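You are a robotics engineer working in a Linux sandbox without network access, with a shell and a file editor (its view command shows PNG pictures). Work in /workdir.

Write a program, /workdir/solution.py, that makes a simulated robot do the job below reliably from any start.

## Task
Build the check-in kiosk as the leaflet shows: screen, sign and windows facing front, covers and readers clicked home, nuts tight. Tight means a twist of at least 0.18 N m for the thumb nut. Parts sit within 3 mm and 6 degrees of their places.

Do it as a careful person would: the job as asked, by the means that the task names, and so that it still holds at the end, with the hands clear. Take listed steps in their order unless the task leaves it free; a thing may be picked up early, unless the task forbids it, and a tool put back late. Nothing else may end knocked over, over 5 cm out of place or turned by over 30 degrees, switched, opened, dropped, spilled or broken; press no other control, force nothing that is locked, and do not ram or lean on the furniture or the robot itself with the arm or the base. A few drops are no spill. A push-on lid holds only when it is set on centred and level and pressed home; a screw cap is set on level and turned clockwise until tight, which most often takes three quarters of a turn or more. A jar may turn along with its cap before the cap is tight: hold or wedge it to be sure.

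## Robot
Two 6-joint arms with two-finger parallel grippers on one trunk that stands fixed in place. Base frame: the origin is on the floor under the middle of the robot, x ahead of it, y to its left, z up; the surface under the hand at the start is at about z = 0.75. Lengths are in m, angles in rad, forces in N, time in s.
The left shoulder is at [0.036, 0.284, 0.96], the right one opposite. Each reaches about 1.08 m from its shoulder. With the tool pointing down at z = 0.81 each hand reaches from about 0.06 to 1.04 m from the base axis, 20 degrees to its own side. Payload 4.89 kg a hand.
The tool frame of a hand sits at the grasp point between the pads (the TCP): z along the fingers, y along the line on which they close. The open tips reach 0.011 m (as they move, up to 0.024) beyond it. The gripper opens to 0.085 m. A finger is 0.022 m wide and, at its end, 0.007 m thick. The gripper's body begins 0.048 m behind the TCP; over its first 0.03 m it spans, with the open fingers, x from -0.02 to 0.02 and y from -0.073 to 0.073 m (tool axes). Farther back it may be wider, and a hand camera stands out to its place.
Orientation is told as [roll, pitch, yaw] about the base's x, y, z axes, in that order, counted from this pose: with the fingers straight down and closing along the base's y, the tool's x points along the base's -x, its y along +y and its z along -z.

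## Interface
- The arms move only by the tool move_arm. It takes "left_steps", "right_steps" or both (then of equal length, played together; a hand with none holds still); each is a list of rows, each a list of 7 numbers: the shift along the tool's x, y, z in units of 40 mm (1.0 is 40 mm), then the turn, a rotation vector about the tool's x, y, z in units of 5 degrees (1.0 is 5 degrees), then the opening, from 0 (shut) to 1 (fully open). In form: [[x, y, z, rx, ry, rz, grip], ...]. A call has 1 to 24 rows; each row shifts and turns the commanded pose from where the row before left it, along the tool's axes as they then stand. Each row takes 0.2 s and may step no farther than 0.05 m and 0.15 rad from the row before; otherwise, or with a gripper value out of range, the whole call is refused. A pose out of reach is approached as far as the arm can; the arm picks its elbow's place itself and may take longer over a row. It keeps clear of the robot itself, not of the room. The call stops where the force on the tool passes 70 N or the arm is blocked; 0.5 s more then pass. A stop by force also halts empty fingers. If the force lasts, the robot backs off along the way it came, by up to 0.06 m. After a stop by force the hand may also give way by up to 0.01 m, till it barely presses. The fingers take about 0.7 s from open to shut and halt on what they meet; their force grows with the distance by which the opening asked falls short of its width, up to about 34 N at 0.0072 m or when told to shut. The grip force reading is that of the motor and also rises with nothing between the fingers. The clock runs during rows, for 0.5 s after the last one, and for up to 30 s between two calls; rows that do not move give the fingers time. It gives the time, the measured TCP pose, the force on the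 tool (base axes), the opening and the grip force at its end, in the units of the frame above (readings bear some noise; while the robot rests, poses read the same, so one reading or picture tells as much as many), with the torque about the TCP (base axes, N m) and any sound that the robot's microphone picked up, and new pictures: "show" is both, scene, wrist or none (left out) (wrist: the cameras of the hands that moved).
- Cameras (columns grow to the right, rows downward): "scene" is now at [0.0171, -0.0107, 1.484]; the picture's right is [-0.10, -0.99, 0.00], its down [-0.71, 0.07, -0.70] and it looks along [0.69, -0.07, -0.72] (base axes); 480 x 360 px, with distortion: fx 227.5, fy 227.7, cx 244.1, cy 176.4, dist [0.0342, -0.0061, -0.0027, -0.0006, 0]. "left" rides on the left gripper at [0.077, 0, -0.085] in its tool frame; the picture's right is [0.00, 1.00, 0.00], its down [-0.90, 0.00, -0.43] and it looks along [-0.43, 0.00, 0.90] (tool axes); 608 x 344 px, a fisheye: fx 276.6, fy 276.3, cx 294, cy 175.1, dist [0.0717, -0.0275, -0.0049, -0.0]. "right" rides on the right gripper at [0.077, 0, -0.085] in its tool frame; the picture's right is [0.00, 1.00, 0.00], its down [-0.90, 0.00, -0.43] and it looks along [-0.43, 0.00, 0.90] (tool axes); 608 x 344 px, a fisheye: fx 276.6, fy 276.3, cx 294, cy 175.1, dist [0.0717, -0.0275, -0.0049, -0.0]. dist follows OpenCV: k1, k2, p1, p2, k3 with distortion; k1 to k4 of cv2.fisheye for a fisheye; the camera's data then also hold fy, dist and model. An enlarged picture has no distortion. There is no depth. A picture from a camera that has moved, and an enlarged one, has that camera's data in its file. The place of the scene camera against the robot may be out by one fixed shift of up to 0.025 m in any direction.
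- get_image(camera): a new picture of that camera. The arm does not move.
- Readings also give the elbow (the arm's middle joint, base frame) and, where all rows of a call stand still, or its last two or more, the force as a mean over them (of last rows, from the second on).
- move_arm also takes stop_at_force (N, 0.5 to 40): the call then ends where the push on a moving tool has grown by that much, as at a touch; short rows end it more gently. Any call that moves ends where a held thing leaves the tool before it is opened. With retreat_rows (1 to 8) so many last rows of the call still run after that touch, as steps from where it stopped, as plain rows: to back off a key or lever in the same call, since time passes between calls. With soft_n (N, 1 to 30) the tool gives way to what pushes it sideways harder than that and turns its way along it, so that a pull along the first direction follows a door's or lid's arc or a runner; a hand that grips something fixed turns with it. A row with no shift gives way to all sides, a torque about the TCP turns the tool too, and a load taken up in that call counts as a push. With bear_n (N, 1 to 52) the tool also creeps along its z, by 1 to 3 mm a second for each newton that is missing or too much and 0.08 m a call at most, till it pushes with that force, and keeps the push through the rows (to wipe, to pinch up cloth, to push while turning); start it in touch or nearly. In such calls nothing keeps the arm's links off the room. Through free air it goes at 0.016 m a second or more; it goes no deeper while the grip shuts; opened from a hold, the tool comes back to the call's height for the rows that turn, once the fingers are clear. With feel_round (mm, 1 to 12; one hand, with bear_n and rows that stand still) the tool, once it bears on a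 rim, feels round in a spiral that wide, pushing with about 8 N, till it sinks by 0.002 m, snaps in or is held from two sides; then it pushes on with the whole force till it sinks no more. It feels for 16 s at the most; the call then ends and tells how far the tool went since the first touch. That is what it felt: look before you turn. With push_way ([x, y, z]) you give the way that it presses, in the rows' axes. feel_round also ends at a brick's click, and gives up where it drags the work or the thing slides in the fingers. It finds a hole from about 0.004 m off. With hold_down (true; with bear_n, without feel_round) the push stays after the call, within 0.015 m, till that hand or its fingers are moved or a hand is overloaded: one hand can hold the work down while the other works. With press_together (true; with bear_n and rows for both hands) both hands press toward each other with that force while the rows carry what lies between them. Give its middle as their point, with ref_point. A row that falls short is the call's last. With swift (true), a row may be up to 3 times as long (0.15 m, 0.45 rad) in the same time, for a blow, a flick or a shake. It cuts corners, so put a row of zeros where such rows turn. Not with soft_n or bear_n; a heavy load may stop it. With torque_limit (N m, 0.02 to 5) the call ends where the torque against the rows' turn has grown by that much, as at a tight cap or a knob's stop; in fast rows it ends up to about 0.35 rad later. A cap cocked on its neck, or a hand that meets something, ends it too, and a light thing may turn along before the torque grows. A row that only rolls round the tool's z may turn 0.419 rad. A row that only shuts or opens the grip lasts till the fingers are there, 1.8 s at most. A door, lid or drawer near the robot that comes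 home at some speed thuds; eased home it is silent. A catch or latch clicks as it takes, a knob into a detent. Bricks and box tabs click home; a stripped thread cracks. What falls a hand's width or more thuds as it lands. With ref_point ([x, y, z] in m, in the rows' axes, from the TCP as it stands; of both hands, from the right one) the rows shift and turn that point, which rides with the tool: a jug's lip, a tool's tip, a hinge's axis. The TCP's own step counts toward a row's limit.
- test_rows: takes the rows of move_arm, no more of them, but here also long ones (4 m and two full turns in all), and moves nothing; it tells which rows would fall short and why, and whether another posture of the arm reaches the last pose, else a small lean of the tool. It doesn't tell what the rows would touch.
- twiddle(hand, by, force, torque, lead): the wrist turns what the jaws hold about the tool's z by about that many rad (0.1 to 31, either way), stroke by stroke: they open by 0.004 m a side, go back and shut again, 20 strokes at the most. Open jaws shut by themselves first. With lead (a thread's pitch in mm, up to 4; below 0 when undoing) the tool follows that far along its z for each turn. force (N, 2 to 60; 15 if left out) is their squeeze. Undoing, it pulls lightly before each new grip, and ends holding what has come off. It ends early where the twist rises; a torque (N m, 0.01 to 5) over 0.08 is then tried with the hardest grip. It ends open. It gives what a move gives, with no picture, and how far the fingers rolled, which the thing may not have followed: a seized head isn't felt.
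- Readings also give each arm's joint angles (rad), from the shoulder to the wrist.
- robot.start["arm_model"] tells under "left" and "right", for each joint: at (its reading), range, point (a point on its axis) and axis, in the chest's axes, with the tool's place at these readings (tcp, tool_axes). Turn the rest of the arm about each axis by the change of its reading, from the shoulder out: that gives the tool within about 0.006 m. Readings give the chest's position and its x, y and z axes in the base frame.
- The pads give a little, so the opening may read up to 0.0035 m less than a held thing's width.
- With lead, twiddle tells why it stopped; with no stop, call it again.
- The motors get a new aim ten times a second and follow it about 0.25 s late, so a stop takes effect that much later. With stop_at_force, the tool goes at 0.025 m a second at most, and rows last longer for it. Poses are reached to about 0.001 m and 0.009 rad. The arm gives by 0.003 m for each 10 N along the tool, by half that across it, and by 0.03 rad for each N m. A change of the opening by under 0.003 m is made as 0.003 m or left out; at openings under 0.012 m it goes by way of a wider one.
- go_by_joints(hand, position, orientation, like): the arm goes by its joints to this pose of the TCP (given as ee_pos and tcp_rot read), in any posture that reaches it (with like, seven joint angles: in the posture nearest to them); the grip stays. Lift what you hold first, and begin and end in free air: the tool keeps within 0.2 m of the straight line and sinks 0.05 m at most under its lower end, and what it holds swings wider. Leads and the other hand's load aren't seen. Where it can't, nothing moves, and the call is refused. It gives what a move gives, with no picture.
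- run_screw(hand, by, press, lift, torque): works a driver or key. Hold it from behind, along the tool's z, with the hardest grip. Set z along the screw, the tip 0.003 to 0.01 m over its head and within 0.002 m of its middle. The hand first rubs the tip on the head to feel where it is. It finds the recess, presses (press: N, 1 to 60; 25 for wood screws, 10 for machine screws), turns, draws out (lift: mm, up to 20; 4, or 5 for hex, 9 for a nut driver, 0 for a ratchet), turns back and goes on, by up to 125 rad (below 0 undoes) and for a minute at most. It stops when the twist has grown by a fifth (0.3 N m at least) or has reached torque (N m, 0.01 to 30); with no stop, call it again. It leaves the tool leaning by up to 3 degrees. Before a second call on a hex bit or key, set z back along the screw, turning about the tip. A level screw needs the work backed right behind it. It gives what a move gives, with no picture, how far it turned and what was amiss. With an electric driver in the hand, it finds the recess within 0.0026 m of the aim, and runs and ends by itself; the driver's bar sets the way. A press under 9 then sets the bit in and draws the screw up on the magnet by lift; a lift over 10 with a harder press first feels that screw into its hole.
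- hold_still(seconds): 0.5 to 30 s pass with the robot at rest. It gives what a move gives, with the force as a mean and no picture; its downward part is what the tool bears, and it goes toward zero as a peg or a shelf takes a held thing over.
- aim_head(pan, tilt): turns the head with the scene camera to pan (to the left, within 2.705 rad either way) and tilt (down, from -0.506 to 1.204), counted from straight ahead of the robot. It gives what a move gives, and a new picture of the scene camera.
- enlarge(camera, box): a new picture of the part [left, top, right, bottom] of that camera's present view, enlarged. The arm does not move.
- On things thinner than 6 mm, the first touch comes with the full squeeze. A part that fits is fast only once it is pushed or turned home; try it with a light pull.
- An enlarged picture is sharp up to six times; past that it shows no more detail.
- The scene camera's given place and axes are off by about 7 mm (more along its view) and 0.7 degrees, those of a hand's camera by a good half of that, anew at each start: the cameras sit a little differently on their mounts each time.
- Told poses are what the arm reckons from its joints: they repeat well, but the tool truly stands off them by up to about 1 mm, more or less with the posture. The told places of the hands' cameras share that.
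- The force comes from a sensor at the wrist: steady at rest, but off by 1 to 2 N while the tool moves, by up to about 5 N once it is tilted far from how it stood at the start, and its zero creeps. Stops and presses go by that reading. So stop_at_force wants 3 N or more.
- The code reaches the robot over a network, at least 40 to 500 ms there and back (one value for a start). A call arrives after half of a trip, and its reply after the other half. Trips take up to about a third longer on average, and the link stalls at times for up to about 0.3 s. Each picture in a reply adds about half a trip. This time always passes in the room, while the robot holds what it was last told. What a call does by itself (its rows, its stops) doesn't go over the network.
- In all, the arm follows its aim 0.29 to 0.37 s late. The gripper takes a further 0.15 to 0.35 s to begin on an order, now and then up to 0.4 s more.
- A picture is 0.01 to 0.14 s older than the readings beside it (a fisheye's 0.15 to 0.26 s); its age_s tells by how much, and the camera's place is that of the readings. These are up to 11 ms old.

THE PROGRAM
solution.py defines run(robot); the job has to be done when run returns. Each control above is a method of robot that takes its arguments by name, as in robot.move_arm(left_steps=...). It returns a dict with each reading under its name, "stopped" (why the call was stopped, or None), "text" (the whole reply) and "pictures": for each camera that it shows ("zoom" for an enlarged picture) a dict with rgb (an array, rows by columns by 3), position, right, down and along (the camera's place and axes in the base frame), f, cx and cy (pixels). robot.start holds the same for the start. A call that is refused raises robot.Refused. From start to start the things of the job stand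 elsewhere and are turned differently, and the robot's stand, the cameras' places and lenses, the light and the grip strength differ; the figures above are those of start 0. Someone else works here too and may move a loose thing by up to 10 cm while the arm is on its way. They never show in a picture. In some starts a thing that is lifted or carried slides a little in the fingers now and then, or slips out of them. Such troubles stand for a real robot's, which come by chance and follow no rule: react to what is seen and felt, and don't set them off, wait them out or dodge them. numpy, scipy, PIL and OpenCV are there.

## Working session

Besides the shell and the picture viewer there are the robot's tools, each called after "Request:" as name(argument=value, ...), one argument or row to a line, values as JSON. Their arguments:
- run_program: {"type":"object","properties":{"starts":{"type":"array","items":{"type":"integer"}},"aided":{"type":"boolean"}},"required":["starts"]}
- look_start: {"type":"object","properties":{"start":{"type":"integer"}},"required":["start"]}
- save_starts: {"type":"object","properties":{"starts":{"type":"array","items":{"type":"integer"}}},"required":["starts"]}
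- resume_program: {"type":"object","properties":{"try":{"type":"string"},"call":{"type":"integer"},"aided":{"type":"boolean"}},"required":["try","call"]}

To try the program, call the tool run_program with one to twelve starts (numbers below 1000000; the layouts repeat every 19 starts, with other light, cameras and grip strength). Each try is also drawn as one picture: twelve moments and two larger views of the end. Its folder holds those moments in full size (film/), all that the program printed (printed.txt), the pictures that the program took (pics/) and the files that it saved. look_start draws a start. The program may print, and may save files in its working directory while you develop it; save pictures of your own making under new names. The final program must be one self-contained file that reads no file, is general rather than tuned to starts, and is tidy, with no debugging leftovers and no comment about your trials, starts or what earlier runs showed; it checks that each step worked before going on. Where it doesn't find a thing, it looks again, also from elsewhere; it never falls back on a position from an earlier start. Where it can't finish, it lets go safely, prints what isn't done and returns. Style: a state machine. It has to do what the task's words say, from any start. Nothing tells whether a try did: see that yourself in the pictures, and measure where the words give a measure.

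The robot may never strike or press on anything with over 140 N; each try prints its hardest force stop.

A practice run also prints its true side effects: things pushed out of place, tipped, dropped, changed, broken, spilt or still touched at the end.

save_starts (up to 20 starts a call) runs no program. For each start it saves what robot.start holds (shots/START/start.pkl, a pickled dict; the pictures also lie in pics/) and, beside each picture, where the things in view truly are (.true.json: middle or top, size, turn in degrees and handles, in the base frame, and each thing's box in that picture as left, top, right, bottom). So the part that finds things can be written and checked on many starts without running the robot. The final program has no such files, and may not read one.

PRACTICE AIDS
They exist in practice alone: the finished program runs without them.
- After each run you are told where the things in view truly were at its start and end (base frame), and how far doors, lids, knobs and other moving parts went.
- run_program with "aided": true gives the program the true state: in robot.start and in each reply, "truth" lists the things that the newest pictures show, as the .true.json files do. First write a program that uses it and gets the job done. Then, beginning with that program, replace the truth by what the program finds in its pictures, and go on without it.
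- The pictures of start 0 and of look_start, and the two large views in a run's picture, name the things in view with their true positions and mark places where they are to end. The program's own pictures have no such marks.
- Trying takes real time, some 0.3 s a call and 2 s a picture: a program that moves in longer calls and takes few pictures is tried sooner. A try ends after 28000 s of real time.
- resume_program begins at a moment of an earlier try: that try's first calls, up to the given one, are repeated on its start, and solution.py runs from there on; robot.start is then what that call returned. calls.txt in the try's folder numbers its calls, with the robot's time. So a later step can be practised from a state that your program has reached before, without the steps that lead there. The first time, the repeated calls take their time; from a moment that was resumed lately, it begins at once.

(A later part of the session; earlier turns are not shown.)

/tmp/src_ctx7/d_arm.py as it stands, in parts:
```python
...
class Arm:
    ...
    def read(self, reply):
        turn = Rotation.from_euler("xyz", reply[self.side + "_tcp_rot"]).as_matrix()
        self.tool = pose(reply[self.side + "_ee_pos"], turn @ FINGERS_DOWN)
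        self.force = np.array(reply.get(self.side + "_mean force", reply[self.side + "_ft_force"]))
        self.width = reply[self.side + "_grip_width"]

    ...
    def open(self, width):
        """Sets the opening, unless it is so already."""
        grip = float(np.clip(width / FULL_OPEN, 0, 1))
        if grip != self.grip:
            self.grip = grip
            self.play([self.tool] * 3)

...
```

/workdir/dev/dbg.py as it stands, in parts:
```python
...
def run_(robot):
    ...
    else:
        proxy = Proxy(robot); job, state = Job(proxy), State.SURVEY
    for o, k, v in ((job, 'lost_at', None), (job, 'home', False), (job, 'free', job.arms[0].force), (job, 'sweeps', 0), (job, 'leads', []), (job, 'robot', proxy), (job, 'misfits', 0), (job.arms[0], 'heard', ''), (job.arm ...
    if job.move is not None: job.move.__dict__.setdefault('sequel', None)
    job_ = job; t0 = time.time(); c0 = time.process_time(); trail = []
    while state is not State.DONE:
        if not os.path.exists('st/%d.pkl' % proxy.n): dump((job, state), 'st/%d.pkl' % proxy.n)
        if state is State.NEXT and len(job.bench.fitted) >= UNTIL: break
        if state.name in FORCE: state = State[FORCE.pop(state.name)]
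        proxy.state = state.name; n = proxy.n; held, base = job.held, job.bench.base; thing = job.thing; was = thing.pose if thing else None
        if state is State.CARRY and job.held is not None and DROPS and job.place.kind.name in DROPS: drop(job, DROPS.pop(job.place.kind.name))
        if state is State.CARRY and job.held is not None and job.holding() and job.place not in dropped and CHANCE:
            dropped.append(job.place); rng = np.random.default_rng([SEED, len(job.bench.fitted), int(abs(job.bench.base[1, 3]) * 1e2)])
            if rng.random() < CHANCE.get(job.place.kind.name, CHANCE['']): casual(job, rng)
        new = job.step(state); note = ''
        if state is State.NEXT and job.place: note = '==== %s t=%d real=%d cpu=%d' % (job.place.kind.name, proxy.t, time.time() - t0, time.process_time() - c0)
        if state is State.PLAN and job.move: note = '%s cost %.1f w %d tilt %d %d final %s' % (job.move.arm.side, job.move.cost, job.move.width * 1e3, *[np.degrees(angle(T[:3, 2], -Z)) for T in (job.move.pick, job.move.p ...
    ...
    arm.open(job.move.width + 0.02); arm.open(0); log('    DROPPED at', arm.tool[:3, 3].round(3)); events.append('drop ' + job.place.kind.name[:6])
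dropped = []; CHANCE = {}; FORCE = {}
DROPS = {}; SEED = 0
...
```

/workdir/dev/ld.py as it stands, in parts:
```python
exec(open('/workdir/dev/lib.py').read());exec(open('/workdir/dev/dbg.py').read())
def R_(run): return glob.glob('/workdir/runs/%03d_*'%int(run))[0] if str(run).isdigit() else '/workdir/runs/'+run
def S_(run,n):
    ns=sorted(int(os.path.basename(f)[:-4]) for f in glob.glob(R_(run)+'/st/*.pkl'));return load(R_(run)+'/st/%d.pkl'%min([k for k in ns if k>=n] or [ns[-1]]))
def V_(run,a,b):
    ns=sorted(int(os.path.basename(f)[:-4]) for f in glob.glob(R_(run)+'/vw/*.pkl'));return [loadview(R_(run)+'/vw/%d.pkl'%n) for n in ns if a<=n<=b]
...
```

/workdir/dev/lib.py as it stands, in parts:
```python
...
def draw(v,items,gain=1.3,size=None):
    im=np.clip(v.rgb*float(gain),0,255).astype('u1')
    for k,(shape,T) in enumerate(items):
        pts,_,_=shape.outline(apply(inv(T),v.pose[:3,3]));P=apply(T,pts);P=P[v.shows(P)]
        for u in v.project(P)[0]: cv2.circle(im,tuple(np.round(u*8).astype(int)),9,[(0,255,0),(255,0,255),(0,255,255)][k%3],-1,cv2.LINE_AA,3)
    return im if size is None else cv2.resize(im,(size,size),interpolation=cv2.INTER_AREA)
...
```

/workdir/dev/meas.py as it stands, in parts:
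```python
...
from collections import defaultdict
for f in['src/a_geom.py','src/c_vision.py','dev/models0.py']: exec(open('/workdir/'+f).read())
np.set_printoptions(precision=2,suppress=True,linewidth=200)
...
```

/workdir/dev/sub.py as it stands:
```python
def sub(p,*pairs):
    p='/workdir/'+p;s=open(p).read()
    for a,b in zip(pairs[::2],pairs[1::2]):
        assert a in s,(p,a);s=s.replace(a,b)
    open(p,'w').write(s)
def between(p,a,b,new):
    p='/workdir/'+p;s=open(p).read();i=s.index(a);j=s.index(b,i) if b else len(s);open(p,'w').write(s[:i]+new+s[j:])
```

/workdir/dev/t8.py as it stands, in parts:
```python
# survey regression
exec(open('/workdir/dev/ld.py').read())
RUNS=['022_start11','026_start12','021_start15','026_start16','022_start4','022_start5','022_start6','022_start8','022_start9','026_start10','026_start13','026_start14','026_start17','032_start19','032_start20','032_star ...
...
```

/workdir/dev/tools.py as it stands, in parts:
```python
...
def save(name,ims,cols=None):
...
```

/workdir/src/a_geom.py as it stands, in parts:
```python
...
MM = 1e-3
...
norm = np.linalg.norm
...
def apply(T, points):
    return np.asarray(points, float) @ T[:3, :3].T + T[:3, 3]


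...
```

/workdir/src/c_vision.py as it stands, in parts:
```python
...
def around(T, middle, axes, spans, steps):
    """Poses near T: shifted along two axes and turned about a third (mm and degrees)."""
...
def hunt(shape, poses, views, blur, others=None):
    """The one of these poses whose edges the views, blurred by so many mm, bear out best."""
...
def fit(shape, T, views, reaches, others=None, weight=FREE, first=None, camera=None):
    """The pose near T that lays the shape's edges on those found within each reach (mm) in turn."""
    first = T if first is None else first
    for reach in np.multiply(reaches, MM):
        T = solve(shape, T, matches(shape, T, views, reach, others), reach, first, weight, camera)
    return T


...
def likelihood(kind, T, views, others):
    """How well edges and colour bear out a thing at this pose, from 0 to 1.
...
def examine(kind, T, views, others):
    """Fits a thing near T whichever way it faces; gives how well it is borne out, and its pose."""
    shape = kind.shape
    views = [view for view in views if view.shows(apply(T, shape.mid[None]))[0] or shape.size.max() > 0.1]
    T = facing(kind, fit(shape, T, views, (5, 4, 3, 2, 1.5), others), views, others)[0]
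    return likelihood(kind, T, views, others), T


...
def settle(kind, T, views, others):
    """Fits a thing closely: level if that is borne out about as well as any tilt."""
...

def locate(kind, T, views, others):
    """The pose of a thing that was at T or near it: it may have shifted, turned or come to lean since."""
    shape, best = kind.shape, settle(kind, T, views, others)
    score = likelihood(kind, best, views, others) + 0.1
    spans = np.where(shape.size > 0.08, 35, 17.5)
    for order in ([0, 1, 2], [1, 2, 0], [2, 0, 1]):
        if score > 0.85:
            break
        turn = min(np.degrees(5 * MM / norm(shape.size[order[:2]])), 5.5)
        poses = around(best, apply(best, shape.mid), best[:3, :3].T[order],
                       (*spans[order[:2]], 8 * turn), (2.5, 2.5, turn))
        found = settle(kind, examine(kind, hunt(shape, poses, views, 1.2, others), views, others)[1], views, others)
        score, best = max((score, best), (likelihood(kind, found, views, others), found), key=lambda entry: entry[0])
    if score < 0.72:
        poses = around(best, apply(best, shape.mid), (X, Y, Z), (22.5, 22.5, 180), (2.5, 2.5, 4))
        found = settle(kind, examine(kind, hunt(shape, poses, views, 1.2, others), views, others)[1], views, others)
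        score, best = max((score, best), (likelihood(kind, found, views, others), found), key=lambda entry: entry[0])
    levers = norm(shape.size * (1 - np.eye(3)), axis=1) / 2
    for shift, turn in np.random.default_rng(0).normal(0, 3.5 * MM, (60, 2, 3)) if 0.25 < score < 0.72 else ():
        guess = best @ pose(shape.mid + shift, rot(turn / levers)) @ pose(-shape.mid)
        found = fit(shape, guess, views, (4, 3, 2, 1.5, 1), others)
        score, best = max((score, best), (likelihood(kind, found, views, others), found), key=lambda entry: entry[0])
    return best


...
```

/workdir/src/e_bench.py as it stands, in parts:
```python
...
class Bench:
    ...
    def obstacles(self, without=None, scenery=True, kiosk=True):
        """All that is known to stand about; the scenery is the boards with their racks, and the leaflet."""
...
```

```bash
cd /workdir; cat > /tmp/a.py <<'E'
exec(open('/workdir/dev/sub.py').read())
between('src/c_vision.py','def locate(kind','    levers = norm(','''def locate(kind, T, views, others):
    """The pose of a thing that was at T or near it: it may have shifted, turned or come to lean since."""
    shape, best = kind.shape, settle(kind, T, views, others)
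    score = likelihood(kind, best, views, others) + 0.1

    def keep(found):
        return max((score, best), (likelihood(kind, found, views, others), found), key=lambda entry: entry[0])

    def best_round(axes, spans, turn):
        poses = around(best, apply(best, shape.mid), axes, spans, (2.5, 2.5, turn))
        return settle(kind, examine(kind, hunt(shape, poses, views, 1.2, others), views, others)[1], views, others)

    spans = np.where(shape.size > 0.08, 35, 17.5)
    for order in ([0, 1, 2], [1, 2, 0], [2, 0, 1]):
        if score < 0.85:
            turn = min(np.degrees(5 * MM / norm(shape.size[order[:2]])), 5.5)
            score, best = keep(best_round(best[:3, :3].T[order], (*spans[order[:2]], 8 * turn), turn))
    if score < 0.72:
        score, best = keep(best_round((X, Y, Z), (22.5, 22.5, 180), 4))
''')
sub('src/c_vision.py','''        found = fit(shape, guess, views, (4, 3, 2, 1.5, 1), others)
        score, best = max((score, best), (likelihood(kind, found, views, others), found), key=lambda entry: entry[0])
''','''        score, best = keep(fit(shape, guess, views, (4, 3, 2, 1.5, 1), others))
''')
sub('dev/dbg.py',"        if state.name in FORCE:","        if state.name in STOP: break\n        if state.name in FORCE:","dropped = [];","STOP = (); dropped = [];")
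exec(open('/workdir/dev/ld.py').read())
for a,bb in ((693,701),):
    job,st=S_('037_start50',a);b=job.bench;t=job.thing;kind=t.kind;views=V_('037_start50',a+1,bb)
    others=b.obstacles(t)
    for vs in (views[:2],):
        t0=time.time();T=locate(kind,t.pose,vs,others)
        print(a,len(views),len(vs),'lik',round(likelihood(kind,T,vs,others),2),apply(T,kind.shape.mid),T[2,:3],round(time.time()-t0,1))
E
OMP_NUM_THREADS=1 python /tmp/a.py; ./dev.sh "CHANCE={'':0.2,'tablet':0};SEED=6"
```

```text
693 3 2 lik 0.64 [ 0.879 -0.057  0.764] [ 0.02  -1.    -0.018] 7.6
```

Request:
run_program(
  starts=[56,53,39,41,43,45],
  aided=true,
)

```text
start 56: the program ran to its end; ended at 2231 s after 859 calls; force stops 0; side effects: none; picture: runs/038_start56/film.png
truly, at the start (base frame, m): kiosk base middle [0.582, -0.066, 0.772], turned 71.0 degrees; ballast block middle [0.408, -0.004, 0.765], turned 69.0 degrees; ballast block middle [0.49, -0.404, 0.774], turned -121.0 degrees; power pack middle [0.411, -0.503, 0.764], turned 15.0 degrees; frame post middle [0.615, 0.358, 0.845], turned -90.0 degrees; frame post middle [0.615, 0.166, 0.845], turned -90.0 degrees; tablet sill middle [0.5, 0.262, 0.767], turned -90.0 degrees; check-in tablet middle [0.68, 0.262, 0.811], turned -90.0 degrees; frame rail middle [0.553, 0.262, 0.769], turned -90.0 degrees; header sign middle [0.615, 0.262, 0.782], turned -90.0 degrees; label roll middle [0.556, -0.49, 0.77], turned -173.0 degrees; stylus holder middle [0.8, -0.392, 0.77], turned -139.0 degrees; stylus middle [0.657, -0.282, 0.806], turned -90.0 degrees; ballast cover middle [0.435, 0.262, 0.777], turned -90.0 degrees; thumb nut middle [0.433, -0.319, 0.766], turned -90.0 degrees; thumb nut middle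 [0.417, -0.401, 0.766], turned 173.0 degrees
truly, at the end (base frame, m): kiosk base middle [0.582, -0.066, 0.772], turned 71.0 degrees; ballast block middle [0.495, -0.111, 0.779], turned 71.0 degrees; ballast block middle [0.54, 0.022, 0.779], turned -108.0 degrees; frame post middle [0.612, 0.021, 0.85], turned 71.0 degrees; frame post middle [0.553, -0.153, 0.85], turned -109.0 degrees; tablet sill middle [0.582, -0.066, 0.8], turned -109.0 degrees; check-in tablet middle [0.582, -0.067, 0.86], turned 71.0 degrees; frame rail middle [0.582, -0.067, 0.924], turned 72.0 degrees; header sign middle [0.582, -0.067, 0.949], turned 72.0 degrees; label roll middle [0.616, -0.177, 0.783], turned 42.0 degrees; stylus holder middle [0.677, 0.008, 0.784], turned -19.0 degrees; stylus middle [0.677, 0.008, 0.815], turned -122.0 degrees; ballast cover middle [0.518, -0.045, 0.782], turned -108.0 degrees; thumb nut middle [0.553, -0.153, 0.933], turned -130.0 degrees; thumb nut middle [0.612, 0.021, 0.933], turned 176.0 degrees; printer cover middle [0.615, -0.177, 0.784], turned 72.0 degrees
['409 rail LO PL AP GR LI CA SE LO PL AP GR LI LO PL AP GR LI CA HA CA AL TH PR RE CH ']
['drop ballas', '385 OFF tablet [0.7 0.1 8.3] tilt 0/1', 'drop rail', 'drop thumb ', 'drop printe'] ['199 MOVED ballast block [0.581, -0.085, 0.779] from [0.49, -0.404, 0.774]', '427 MOVED frame rail [0.574, -0.011, 0.776] from [0.553, 0.262, 0.769]', '522 MOVED thumb nut [0.488, -0.25, 0.766] from [0.417, -0.401, 0.766]']
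END t=2231 real=1620 cpu=328

start 53: the program ran to its end; ended at 2524 s after 862 calls; force stops 0; side effects: none; picture: runs/038_start53/film.png
truly, at the start (base frame, m): kiosk base middle [0.811, -0.116, 0.772], turned -90.0 degrees; ballast block middle [0.674, -0.236, 0.765], turned 83.0 degrees; ballast block middle [0.579, -0.463, 0.77], turned -17.0 degrees; power pack middle [0.672, -0.655, 0.765], turned -35.0 degrees; frame post middle [0.815, 0.258, 0.845], turned -90.0 degrees; frame post middle [0.815, 0.066, 0.845], turned -90.0 degrees; tablet sill middle [0.628, -0.099, 0.758], turned 63.0 degrees; check-in tablet middle [0.88, 0.162, 0.811], turned -90.0 degrees; frame rail middle [0.753, 0.162, 0.769], turned -90.0 degrees; header sign middle [0.815, 0.162, 0.782], turned -90.0 degrees; label roll middle [0.751, -0.612, 0.764], turned 17.0 degrees; stylus holder middle [0.896, -0.324, 0.779], turned 171.0 degrees; stylus middle [0.861, -0.341, 0.806], turned -88.0 degrees; ballast cover middle [0.635, 0.162, 0.777], turned -90.0 degrees; thumb nut middle [0.639, -0.383, 0.766], turned -88.0 degrees; thumb nut middle [0.641, -0.463, 0.766], turned -88.0 degrees
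truly, at the end (base frame, m): kiosk base middle [0.811, -0.116, 0.772], turned -90.0 degrees; ballast block middle [0.879, -0.045, 0.779], turned 91.0 degrees; ballast block middle [0.879, -0.186, 0.779], turned 90.0 degrees; frame post middle [0.811, -0.208, 0.85], turned -91.0 degrees; frame post middle [0.811, -0.024, 0.85], turned -90.0 degrees; tablet sill middle [0.811, -0.116, 0.8], turned 90.0 degrees; check-in tablet middle [0.811, -0.116, 0.86], turned -90.0 degrees; frame rail middle [0.811, -0.115, 0.924], turned -90.0 degrees; header sign middle [0.811, -0.115, 0.949], turned -90.0 degrees; label roll middle [0.746, -0.022, 0.783], turned 62.0 degrees; stylus holder middle [0.746, -0.215, 0.784], turned -90.0 degrees; stylus middle [0.745, -0.217, 0.816], turned -77.0 degrees; ballast cover middle [0.879, -0.116, 0.782], turned -90.0 degrees; thumb nut middle [0.811, -0.024, 0.933], turned -67.0 degrees; thumb nut middle [0.811, -0.208, 0.933], turned -94.0 degrees; printer cover middle [0.745, -0.022, 0.784], turned -90.0 degrees
['588 sign LO PL AP GR LI CA AL EN BA AL EN PR RE CH ', '693 orange reader LO PL AP GR LI CA LA LO PL AP GR LI CA LA LO PL AP GR LI CA AL EN PR RE CH ']
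['drop power ', '159 OFF power pack [0.2 1.5 0.3] tilt 0/180', '162 OFF power pack [-0.1  1.6 -0.1] tilt 0/180', 'drop post', 'drop sill', 'drop rail'] ['118 MOVED power pack [0.846, -0.204, 0.784] from [0.672, -0.655, 0.765]', '473 MOVED frame rail [0.723, 0.135, 0.769] from [0.753, 0.162, 0.769]']
END t=2523 real=1810 cpu=379

start 39: the program ran to its end; ended at 1367 s after 626 calls; force stops 0; side effects: none; picture: runs/038_start39/film.png
truly, at the start (base frame, m): kiosk base middle [0.702, 0.069, 0.772], turned -95.0 degrees; ballast block middle [0.523, -0.026, 0.765], turned 16.0 degrees; ballast block middle [0.632, -0.41, 0.769], turned 46.0 degrees; power pack middle [0.478, -0.299, 0.765], turned 73.0 degrees; frame post middle [0.715, 0.458, 0.845], turned -90.0 degrees; frame post middle [0.715, 0.266, 0.845], turned -90.0 degrees; tablet sill middle [0.6, 0.362, 0.767], turned -90.0 degrees; check-in tablet middle [0.78, 0.362, 0.811], turned -90.0 degrees; frame rail middle [0.653, 0.362, 0.769], turned -90.0 degrees; header sign middle [0.715, 0.362, 0.782], turned -90.0 degrees; label roll middle [0.51, -0.101, 0.764], turned -46.0 degrees; stylus holder middle [0.72, -0.113, 0.77], turned -18.0 degrees; stylus middle [0.767, -0.187, 0.806], turned -90.0 degrees; ballast cover middle [0.535, 0.362, 0.777], turned -90.0 degrees; thumb nut middle [0.543, -0.222, 0.766], turned -90.0 degrees; thumb nut middle [0.543, -0.302, 0.766], turned -90.0 degrees
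truly, at the end (base frame, m): kiosk base middle [0.702, 0.069, 0.772], turned -95.0 degrees; ballast block middle [0.776, 0.134, 0.779], turned 85.0 degrees; ballast block middle [0.764, -0.006, 0.779], turned 85.0 degrees; power pack middle [0.77, 0.064, 0.779], turned 85.0 degrees; frame post middle [0.694, -0.022, 0.85], turned 85.0 degrees; frame post middle [0.709, 0.161, 0.85], turned -95.0 degrees; tablet sill middle [0.702, 0.07, 0.8], turned 85.0 degrees; check-in tablet middle [0.701, 0.069, 0.86], turned -95.0 degrees; frame rail middle [0.675, 0.076, 0.774], turned 86.0 degrees; header sign middle [0.715, 0.362, 0.782], turned -90.0 degrees; label roll middle [0.51, -0.101, 0.764], turned -46.0 degrees; stylus holder middle [0.663, -0.096, 0.761], turned 10.0 degrees; stylus middle [0.767, -0.187, 0.806], turned -90.0 degrees; ballast cover middle [0.77, 0.064, 0.782], turned 85.0 degrees; thumb nut middle [0.543, -0.222, 0.766], turned -90.0 degrees; thumb nut middle [0.543, -0.302, 0.766], turned -90.0 degrees
Not done: rail, thumb nut, thumb nut, sign, stylus holder, label roll, orange reader, blue reader, printer cover, stylus
['224 ballast cover LO PL AP GR LI LO PL AP GR LI CA AL EN PR RE CH ']
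['drop ballas', '212 OFF ballast block [0.3 0.3 0.9] tilt 0/180', 'drop rail'] ['178 MOVED ballast block [0.872, -0.11, 0.765] from [0.632, -0.41, 0.769]', '178 MOVED stylus holder [0.663, -0.096, 0.761] from [0.72, -0.113, 0.77]', '431 MOVED frame rail [0.675, 0.076, 0.774] from [0.653, 0.362, 0.769]']
END t=1367 real=1691 cpu=755

start 41: the program ran to its end; ended at 4739 s after 979 calls; force stops 0; side effects: none; picture: runs/038_start41/film.png
truly, at the start (base frame, m): kiosk base middle [0.742, -0.027, 0.772], turned -100.0 degrees; ballast block middle [0.632, -0.503, 0.765], turned -80.0 degrees; ballast block middle [0.739, -0.384, 0.774], turned -21.0 degrees; power pack middle [0.53, -0.223, 0.765], turned 84.0 degrees; frame post middle [0.765, 0.408, 0.845], turned -90.0 degrees; frame post middle [0.765, 0.216, 0.845], turned -90.0 degrees; tablet sill middle [0.524, 0.209, 0.758], turned 92.0 degrees; check-in tablet middle [0.83, 0.312, 0.811], turned -90.0 degrees; frame rail middle [0.703, 0.312, 0.769], turned -90.0 degrees; header sign middle [0.765, 0.312, 0.782], turned -90.0 degrees; label roll middle [0.576, -0.084, 0.764], turned 43.0 degrees; stylus holder middle [0.894, -0.375, 0.77], turned 157.0 degrees; stylus middle [0.817, -0.237, 0.806], turned -90.0 degrees; ballast cover middle [0.585, 0.312, 0.777], turned -90.0 degrees; thumb nut middle [0.61, -0.274, 0.766], turned -171.0 degrees; thumb nut middle [0.593, -0.352, 0.766], turned -90.0 degrees
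truly, at the end (base frame, m): kiosk base middle [0.742, -0.027, 0.772], turned -100.0 degrees; ballast block middle [0.797, -0.108, 0.779], turned 80.0 degrees; ballast block middle [0.822, 0.031, 0.779], turned 80.0 degrees; power pack middle [0.809, -0.038, 0.779], turned 80.0 degrees; frame post middle [0.727, -0.118, 0.85], turned 80.0 degrees; frame post middle [0.758, 0.064, 0.85], turned -100.0 degrees; tablet sill middle [0.742, -0.027, 0.8], turned 80.0 degrees; check-in tablet middle [0.743, -0.026, 0.86], turned -100.0 degrees; frame rail middle [0.743, -0.026, 0.924], turned 81.0 degrees; header sign middle [0.765, 0.312, 0.782], turned -90.0 degrees; label roll middle [0.576, -0.084, 0.764], turned 43.0 degrees; stylus holder middle [0.894, -0.375, 0.77], turned 157.0 degrees; stylus middle [0.817, -0.237, 0.806], turned -90.0 degrees; ballast cover middle [0.809, -0.039, 0.782], turned 80.0 degrees; thumb nut middle [0.758, 0.064, 0.933], turned -170.0 degrees; thumb nut middle [0.727, -0.118, 0.933], turned 12.0 degrees
Not done: thumb nut, sign, stylus holder, label roll, orange reader, blue reader, printer cover, stylus
['102 power pack LO PL AP GR LI CA CA LO PL AP GR LI CA AL EN PR RE CH ', '144 ballast block LO SE LO SE LO SE LO PL AP GR LI CA AL EN PR RE CH ']
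['185 OFF ballast block [ 0.   0.5 -0.3] tilt 179/0', '188 OFF ballast block [ 0.2 -0.3  0.2] tilt 179/0', 'drop ballas', '307 OFF post [ 0.5 -0.8  2.4] tilt 0/0', 'drop post', 'drop thumb ', '589 OFF thumb nut [ 0.8  0.4 -4.7] tilt 1/180', '592 OFF thumb nut [ 0.4  0.4 -5. ] tilt 0/179', '727 OFF thumb nut [ 0.3  0.3 -5. ] tilt 1/179', '730 OFF thumb nut [-0.1  0.3 -4.6] tilt 0/179', '781 OFF thumb nut [ 0.3  0.5 -5. ] tilt 0/180', '784 OFF thumb nut [ 0.7 -0.2 -5. ] tilt 0/180', '827 OFF thumb nut [ 0.   0.4 -4.4] tilt 0/180', '830 OFF thumb nut [-0.7  0.3 -4.5] tilt 0/180', '855 OFF thumb nut [ 0.4 -0.3 -4.3] tilt 0/179', '858 OFF thumb nut [ 0.3 -0.3 -4.2] tilt 0/179'] ['215 MOVED ballast block [0.688, -0.379, 0.774] from [0.821, 0.031, 0.779]', '523 MOVED thumb nut [0.653, -0.382, 0.766] from [0.593, -0.352, 0.766]', '559 MOVED thumb nut [0.692, -0.253, 0.766] from [0.653, -0.382, 0.766]']
END t=4739 real=2908 cpu=347

start 43: the program ran to its end; ended at 674 s after 353 calls; force stops 0; side effects: kiosk ballast2 on the floor; picture: runs/038_start43/film.png
truly, at the start (base frame, m): kiosk base middle [0.676, -0.044, 0.772], turned -91.0 degrees; ballast block middle [0.524, -0.084, 0.765], turned -35.0 degrees; ballast block middle [0.487, -0.228, 0.769], turned -85.0 degrees; power pack middle [0.591, -0.516, 0.769], turned -110.0 degrees; frame post middle [0.715, 0.358, 0.845], turned -90.0 degrees; frame post middle [0.715, 0.166, 0.845], turned -90.0 degrees; tablet sill middle [0.585, 0.231, 0.767], turned 92.0 degrees; check-in tablet middle [0.78, 0.262, 0.811], turned -90.0 degrees; frame rail middle [0.649, 0.234, 0.769], turned 82.0 degrees; header sign middle [0.715, 0.262, 0.782], turned -90.0 degrees; label roll middle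 [0.649, -0.525, 0.764], turned -105.0 degrees; stylus holder middle [0.732, -0.218, 0.77], turned 40.0 degrees; stylus middle [0.767, -0.287, 0.806], turned -90.0 degrees; ballast cover middle [0.535, 0.262, 0.777], turned -90.0 degrees; thumb nut middle [0.543, -0.322, 0.766], turned -90.0 degrees; thumb nut middle [0.533, -0.384, 0.766], turned -60.0 degrees
truly, at the end (base frame, m): kiosk base middle [0.676, -0.044, 0.772], turned -91.0 degrees; ballast block middle [0.746, 0.024, 0.779], turned 88.0 degrees; ballast block middle [-0.157, -0.741, 0.014], turned 4.0 degrees; power pack middle [0.744, -0.046, 0.779], turned -92.0 degrees; frame post middle [0.715, 0.358, 0.845], turned -90.0 degrees; frame post middle [0.715, 0.166, 0.845], turned -90.0 degrees; tablet sill middle [0.585, 0.231, 0.767], turned 92.0 degrees; check-in tablet middle [0.78, 0.262, 0.811], turned -90.0 degrees; frame rail middle [0.649, 0.234, 0.769], turned 82.0 degrees; header sign middle [0.715, 0.262, 0.782], turned -90.0 degrees; label roll middle [0.649, -0.525, 0.764], turned -105.0 degrees; stylus holder middle [0.732, -0.218, 0.77], turned 40.0 degrees; stylus middle [0.767, -0.287, 0.806], turned -90.0 degrees; ballast cover middle [0.535, 0.262, 0.777], turned -90.0 degrees; thumb nut middle [0.543, -0.322, 0.766], turned -90.0 degrees; thumb nut middle [0.533, -0.384, 0.766], turned -60.0 degrees
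Not done: ballast block, ballast cover, post, post, sill, tablet, rail, thumb nut, thumb nut, sign, stylus holder, label roll, orange reader, blue reader, printer cover, stylus
[]
['drop ballas'] ['180 MOVED ballast block [-0.157, -0.741, 0.014] from [0.487, -0.228, 0.769]']
END t=673 real=915 cpu=327

start 45: the program ran to its end; ended at 1059 s after 511 calls; force stops 0; side effects: none; picture: runs/038_start45/film.png
truly, at the start (base frame, m): kiosk base middle [0.612, -0.09, 0.772], turned -154.0 degrees; ballast block middle [0.431, -0.36, 0.77], turned 30.0 degrees; ballast block middle [0.615, -0.268, 0.765], turned 180.0 degrees; power pack middle [0.42, -0.522, 0.764], turned 81.0 degrees; frame post middle [0.67, 0.297, 0.845], turned -91.0 degrees; frame post middle [0.667, 0.106, 0.845], turned -91.0 degrees; tablet sill middle [0.554, 0.203, 0.767], turned -91.0 degrees; check-in tablet middle [0.734, 0.201, 0.811], turned -91.0 degrees; frame rail middle [0.607, 0.202, 0.769], turned -91.0 degrees; header sign middle [0.669, 0.201, 0.782], turned -91.0 degrees; label roll middle [0.561, -0.59, 0.764], turned 88.0 degrees; stylus holder middle [0.714, -0.449, 0.779], turned -130.0 degrees; stylus middle [0.717, -0.337, 0.806], turned -90.0 degrees; ballast cover middle [0.489, 0.204, 0.777], turned -91.0 degrees; thumb nut middle [0.5, -0.385, 0.766], turned -136.0 degrees; thumb nut middle [0.513, -0.453, 0.766], turned -172.0 degrees
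truly, at the end (base frame, m): kiosk base middle [0.612, -0.09, 0.772], turned -154.0 degrees; ballast block middle [0.579, -0.182, 0.779], turned 26.0 degrees; ballast block middle [0.705, -0.119, 0.779], turned -154.0 degrees; power pack middle [0.642, -0.151, 0.779], turned -154.0 degrees; frame post middle [0.67, 0.297, 0.845], turned -91.0 degrees; frame post middle [0.687, 0.183, 0.806], turned -1.0 degrees; tablet sill middle [0.554, 0.203, 0.767], turned -91.0 degrees; check-in tablet middle [0.734, 0.201, 0.811], turned -91.0 degrees; frame rail middle [0.607, 0.202, 0.769], turned -91.0 degrees; header sign middle [0.673, 0.202, 0.782], turned -91.0 degrees; label roll middle [0.561, -0.59, 0.764], turned 88.0 degrees; stylus holder middle [0.714, -0.449, 0.779], turned -130.0 degrees; stylus middle [0.717, -0.337, 0.806], turned -90.0 degrees; ballast cover middle [0.642, -0.151, 0.782], turned 26.0 degrees; thumb nut middle [0.5, -0.385, 0.766], turned -136.0 degrees; thumb nut middle [0.513, -0.453, 0.766], turned -172.0 degrees
Not done: post, post, sill, tablet, rail, thumb nut, thumb nut, sign, stylus holder, label roll, orange reader, blue reader, printer cover, stylus
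['207 ballast cover LO PL AP GR LI CA CA SE LO PL AP GR LI CA AL EN PR RE CH ']
['137 OFF power pack [ 0.6 -0.2 -0. ] tilt 0/180', 'drop post'] ['280 MOVED header sign [0.673, 0.202, 0.782] from [0.669, 0.201, 0.782]']
END t=1058 real=1916 cpu=1082
```

```bash
cd /workdir; grep -n "DROPPED" -B8 -A8 runs/038_start43/log.txt | cut -c1-150 | tail -22; echo; grep -A40 "==== rail" runs/038_start39/log.txt | cut -c1-130; echo; grep -A40 "==== post" runs/038_start45/log.txt | cut -c1-130
```

```text
38-159 CHECK  base [-0.2 -0.  -0. ] [-0.  0. -0.]
39-162 NEXT ==== ballast block t=306 real=503 cpu=138
40-162 LOOK [ 0.5 -0.7 -0.8] [0.2 3.2 0.5]
41-167 PLAN right cost 1.1 w 28 tilt 22 7 final True
42-167 APPROACH [-0.   0.1 -0. ] [ 0.1  0.  -0.1]
43-170 GRASP 
44-173 LIFT 
45-    #176 move  h=nan F=[-0.3 -0.1 -0.9] M=[ 0.03 -0.08 -0.03] w=48.8  thud, thud
46:    DROPPED at [ 0.456 -0.228  0.845]
47-174 CARRY 
48-    180 MOVED ballast block [-0.157, -0.741, 0.014] from [0.487, -0.228, 0.769]
49-177 SEARCH 
50-188 SEARCH 
51-215 SEARCH found [ 1.068 -0.642  0.777] up [-0.044  0.999  0.019]
52-280 LOOK 
53-286 SEARCH 
54-352 SEARCH 

412 NEXT ==== rail t=887 real=847 cpu=202
412 LOOK [ 0.   0.3 -0.1] [ 0.  -0.  -0.1]
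417 PLAN left cost 0.9 w 24 tilt 0 0 final True
417 APPROACH [ 0.1  0.  -0.4] [ 0.  0. -0.]
420 GRASP 
423 LIFT 
    DROPPED at [0.693 0.119 0.997]
424 CARRY 
    431 MOVED frame rail [0.675, 0.076, 0.774] from [0.653, 0.362, 0.769]
428 SEARCH found [0.674 0.076 0.774] up [0.001 0.006 1.   ]
445 LOOK [ 0.6 -0.4 -0.8] [-0.  -0.3  0. ]
449 PLAN 
449 PUSH 
449 SEARCH found [0.674 0.076 0.775] up [-0.002 -0.017  1.   ]
480 LOOK [ 0.3  0.1 -0.6] [0.2 1.  0. ]
485 PLAN 
485 PUSH 
485 SEARCH found [0.674 0.076 0.774] up [ 0.001 -0.01   1.   ]
550 LOOK [ 0.3  0.3 -0.4] [ 0.   0.6 -0.1]
555 PLAN 
555 PUSH 
555 SEARCH found [0.674 0.076 0.775] up [-0.004  0.004  1.   ]
620 LOOK [ 0.2  0.3 -0.6] [ 0.2 -0.2 -0. ]
625 PLAN 
625 PUSH 
625 SEARCH 
625 GIVE_UP 
625 FINISH 

262 NEXT ==== post t=518 real=633 cpu=170
262 LOOK [ 0.5  0.2 -0.5] [-0.2 -0.   0.7]
267 PLAN left cost 0.2 w 21 tilt 0 0 final True
267 APPROACH [-0.1 -0.1  0.3] [ 0.   0.  -0.3]
270 GRASP 
273 LIFT 
    DROPPED at [0.668 0.106 0.95 ]
274 CARRY 
    280 MOVED header sign [0.673, 0.202, 0.782] from [0.669, 0.201, 0.782]
277 LOOK 
284 SEARCH found [0.695 0.188 0.816] up [-0.983 -0.183  0.006]
300 LOOK [-8.7 -5.4 -9.6] [ -98.6    1.2 -150.5]
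304 PLAN left cost 4.1 w 23 tilt 43 60 final True
304 APPROACH [ 0.  -0.  -0.6] [ 0.1 -0.2  0. ]
    #309 move stop_at_force=6 h=nan F=[-3.1 -0.2  2.1] M=[0.18 0.17 0.09] w=36.0 10 (left hand): TOUCH's line, as far along as the
307 GRASP 
311 LOOK 
317 SEARCH found [0.684 0.183 0.813] up [-0.088  0.996  0.023]
348 LOOK 
353 SEARCH found [0.697 0.188 0.818] up [-0.999 -0.045 -0.028]
418 LOOK 
423 SEARCH found [0.687 0.183 0.811] up [-0.122  0.993 -0.002]
488 LOOK 
493 SEARCH found [0.586 0.224 0.814] up [0.02  1.    0.001]
493 LOOK [ 15.3 -12.8 -16.7] [0.1 1.1 0.1]
499 PLAN left cost 3.0 w 23 tilt 44 45 final True
499 APPROACH [0. 0. 0.] [0. 0. 0.]
503 LOOK 
510 SEARCH 
510 GIVE_UP 
510 FINISH 
```

```bash
cd /workdir; grep -A400 "==== thumb" runs/038_start41/log.txt | grep -v "follow\|OFF" | cut -c1-150 | sed -n 14,90p; grep -A22 "==== ballast block" runs/038_start41/log.txt | cut -c1-150 | head -16
```

```text
    #508 twid by=31 h=4.3 F=[ 0.5  0.  -1. ] M=[-0.02  0.1   0.02] w=39.1  
    #509 twid by=31 h=2.6 F=[ 1.   0.9 -0.2] M=[-0.14  0.14  0.01] w=39.1  
    #510 twid by=31 h=2.6 F=[ 0.7 -0.7 -0.3] M=[0.07 0.09 0.02] w=39.1 the twist at the wrist rose to the torque asked for 
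    #511 move  h=nan F=[ 0.8 -0.6 -0.2] M=[ 0.1   0.09 -0.01] w=34.0  
    #512 move  h=nan F=[ 0.9 -0.1 -0.8] M=[0.02 0.16 0.01] w=34.0  
504 TIGHTEN 
    in_place True [0.4 0.4 0.4] [-0.2  0.6  0.2]
512 CHECK  base [ 0.4 -0.1  0. ] [0.  0.  0.2]
515 NEXT ==== thumb nut t=1310 real=1123 cpu=268
515 LOOK [0.7 0.6 0.1] [  2.8  -1.2 -23.8]
520 PLAN right cost 0.6 w 27 tilt 0 0 final True
    523 MOVED thumb nut [0.653, -0.382, 0.766] from [0.593, -0.352, 0.766]
520 APPROACH [0. 0. 0.] [0. 0. 0.]
523 LOOK 
528 SEARCH found [ 0.653 -0.382  0.767] up [ 0.017 -0.042  0.999]
542 LOOK [-0.3  0.5 -0.5] [ 2.3  1.3 27.6]
546 PLAN right cost 0.6 w 27 tilt 0 0 final True
546 APPROACH [0.1 0.  0.1] [-0.   0.  13.8]
549 GRASP 
552 LIFT 
    #555 move  h=nan F=[ 0.3 -0.6 -0.7] M=[0.02 0.03 0.  ] w=48.1  thud
    DROPPED at [ 0.699 -0.212  0.998]
553 CARRY 
    559 MOVED thumb nut [0.692, -0.253, 0.766] from [0.653, -0.382, 0.766]
556 SEARCH found [ 0.692 -0.252  0.762] up [-0.04   0.001  0.999]
573 LOOK [ 1.  -0.9 -0. ] [ 0.2 -2.3 26.2]
577 PLAN right cost 0.9 w 27 tilt 0 0 final True
577 APPROACH [ 0.  -0.1  0. ] [-0.   0.   6.5]
580 GRASP 
583 LIFT 
584 CARRY 
585 ALIGN  base [ 1.8  0.3 -0.2] [-0.1  0.2 -0.3]
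    #594 move  h=6.4 F=[ 0.2 -0.5 -0.4] M=[0.06 0.01 0.02] w=26.0  
593 ENTER 
    #595 move  h=7.4 F=[ 0.2 -0.5 -0.4] M=[0.08 0.03 0.03] w=37.2  
    #596 move  h=7.2 F=[-0.  -0.1 -0.4] M=[ 0.05 -0.02  0.05] w=37.2  
    #597 move  h=6.3 F=[ 0.  -0.3  0.1] M=[0.04 0.02 0.05] w=14.8  
    #598 twid by=31 h=5.9 F=[ 0.2 -0.6 -0.8] M=[0.07 0.08 0.04] w=22.8  
    #599 twid by=31 h=8.4 F=[ 0.2 -0.5 -1.2] M=[0.05 0.04 0.02] w=0.0 the grip shut on nothing 
    #600 move  h=nan F=[ 0.8 -0.6 -1.1] M=[0.02 0.15 0.03] w=34.8  
    #601 move  h=nan F=[ 0.3 -0.3 -1.2] M=[-0.01  0.05 -0.01] w=34.8  
594 TIGHTEN 
601 CHECK  base [-0.5 -0.1  0.1] [ 0.  -0.   0.1]
604 LOOK [ 0.3  0.3 -0.3] [  0.5   0.2 -21.4]
609 PLAN right cost 0.9 w 27 tilt 0 0 final True
609 APPROACH [-0. -0. -0.] [ -0.    0.  -10.3]
612 GRASP 
    #616 move  h=-3.4 F=[ 0.8 -0.6 -0.2] M=[0.09 0.1  0.01] w=38.0  
    #617 move  h=-3.5 F=[ 0.8  0.1 -1.1] M=[-0.02  0.13  0.03] w=38.0  
    #618 move  h=-3.5 F=[ 0.1  0.4 -0.5] M=[-0.06 -0.02  0.02] w=27.9  
    #619 twid by=31 h=-2.7 F=[ 0.1 -0.4 -1. ] M=[0.05 0.06 0.02] w=41.6  
    #620 twid by=31 h=-2.1 F=[ 0.3 -0.2 -0.8] M=[0.03 0.05 0.02] w=41.6  
    #621 twid by=31 h=-1.0 F=[ 0.5  0.3 -0.8] M=[-0.05  0.08  0.02] w=41.2  
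    #622 twid by=31 h=5.1 F=[ 0.3 -0.4 -1. ] M=[ 0.08 -0.01  0.01] w=41.6  
    #623 twid by=31 h=5.6 F=[ 0.2 -0.4 -0.4] M=[ 0.05 -0.01  0.02] w=23.9  
    #624 move  h=nan F=[ 0.2 -0.3 -0.4] M=[0.04 0.05 0.02] w=34.0  
    #625 move  h=nan F=[ 0.3  0.3 -1. ] M=[-0.09  0.07  0.02] w=34.0  
615 TIGHTEN 
625 CHECK  base [-0.2 -0.  -0.1] [0. 0. 0.]
626 LOOK [0.2 0.1 0.8] [-0.1 -0.1 50.8]
631 PLAN right cost 0.9 w 27 tilt 0 0 final True
631 APPROACH [-0.2  0.  -0.1] [-0.   0.  15.5]
634 GRASP 
    #638 move  h=-3.0 F=[ 0.7 -0.6 -0.8] M=[0.11 0.11 0.05] w=37.6  
    #639 move  h=-3.9 F=[ 0.7 -0.8 -0.7] M=[0.13 0.09 0.02] w=37.6  
    #640 move  h=-3.9 F=[ 0.8 -1.1 -0.6] M=[0.13 0.06 0.02] w=27.9  
    #641 twid by=31 h=-2.2 F=[ 0.9  0.4 -1.2] M=[-0.04  0.15  0.01] w=41.6  
    #642 twid by=31 h=-1.5 F=[ 1.1 -0.5 -0.7] M=[0.09 0.2  0.02] w=41.6  
    #643 twid by=31 h=-0.4 F=[ 1.4 -0.3 -0.9] M=[0.03 0.2  0.  ] w=40.9  
    #644 twid by=31 h=0.4 F=[ 1.   0.2 -1. ] M=[-0.01  0.15  0.02] w=40.1  
    #645 twid by=31 h=5.2 F=[ 0.6 -0.4 -1.4] M=[0.03 0.11 0.02] w=39.1  
    #646 move  h=nan F=[ 0.7 -0.4 -1.3] M=[0.04 0.12 0.  ] w=34.4  
    #647 move  h=nan F=[ 1.  -0.7 -1.5] M=[0.13 0.18 0.02] w=34.4  
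637 TIGHTEN 
647 CHECK  base [ 0.3  0.1 -0.1] [ 0.   0.1 -0. ]
648 LOOK [0.1 0.1 0.2] [-0.2  0.1 -3.9]
653 PLAN right cost 0.7 w 27 tilt 0 0 final True
144 NEXT ==== ballast block t=270 real=467 cpu=132
144 LOOK 
152 SEARCH found [ 1.096 -0.466  0.782] up [-0.833  0.533  0.148]
154 LOOK 
158 SEARCH found [ 1.055 -0.473  0.818] up [0.053 0.989 0.14 ]
158 LOOK 
164 SEARCH found [ 0.74  -0.387  0.783] up [ 0.043  0.999 -0.031]
168 LOOK [ -0.3   2.6 -10.1] [-83.2  29.2   0.9]
172 PLAN right cost 0.6 w 28 tilt 0 0 final True
172 APPROACH [ 0.  -0.1  0. ] [-0.  -0.   0.1]
175 GRASP 
178 LIFT 
179 CARRY 
    follow 0.58>0.66/85 0.45>0.78/106 [ 0.5  0.1 -1.5] [-0.  -0.4 -0.2] kiosk 0.80/353 0.72/229
    185 OFF ballast block [ 0.   0.5 -0.3] tilt 179/0
    follow 0.61>0.77/86 0.71>0.76/106 [-0.   0.8  0.2] [ 0.   0.5 -0.2] kiosk 0.68/80 0.71/232
```

```bash
cd /workdir; cat > /tmp/a.py <<'E'
exec(open('/workdir/dev/ld.py').read())
ims=[]
for run,a,b in (('038_start39',446,449),('038_start45',301,307),('038_start45',312,317),('038_start41',574,580)):
    for v in V_(run,a,b)[:3]:
        n=int(os.path.basename(v.file)[:-4]);job,st=S_(run,n);items=[]
        if job.thing is not None: items.append((job.thing.kind.shape,job.thing.pose))
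        im=draw(v,items,1.2,400);cv2.putText(im,run[-2:]+' '+str(n),(5,15),0,.5,(255,255,0));ims.append(im)
save('a',ims,4)
E
OMP_NUM_THREADS=1 python /tmp/a.py
```

```text
(no output)
```

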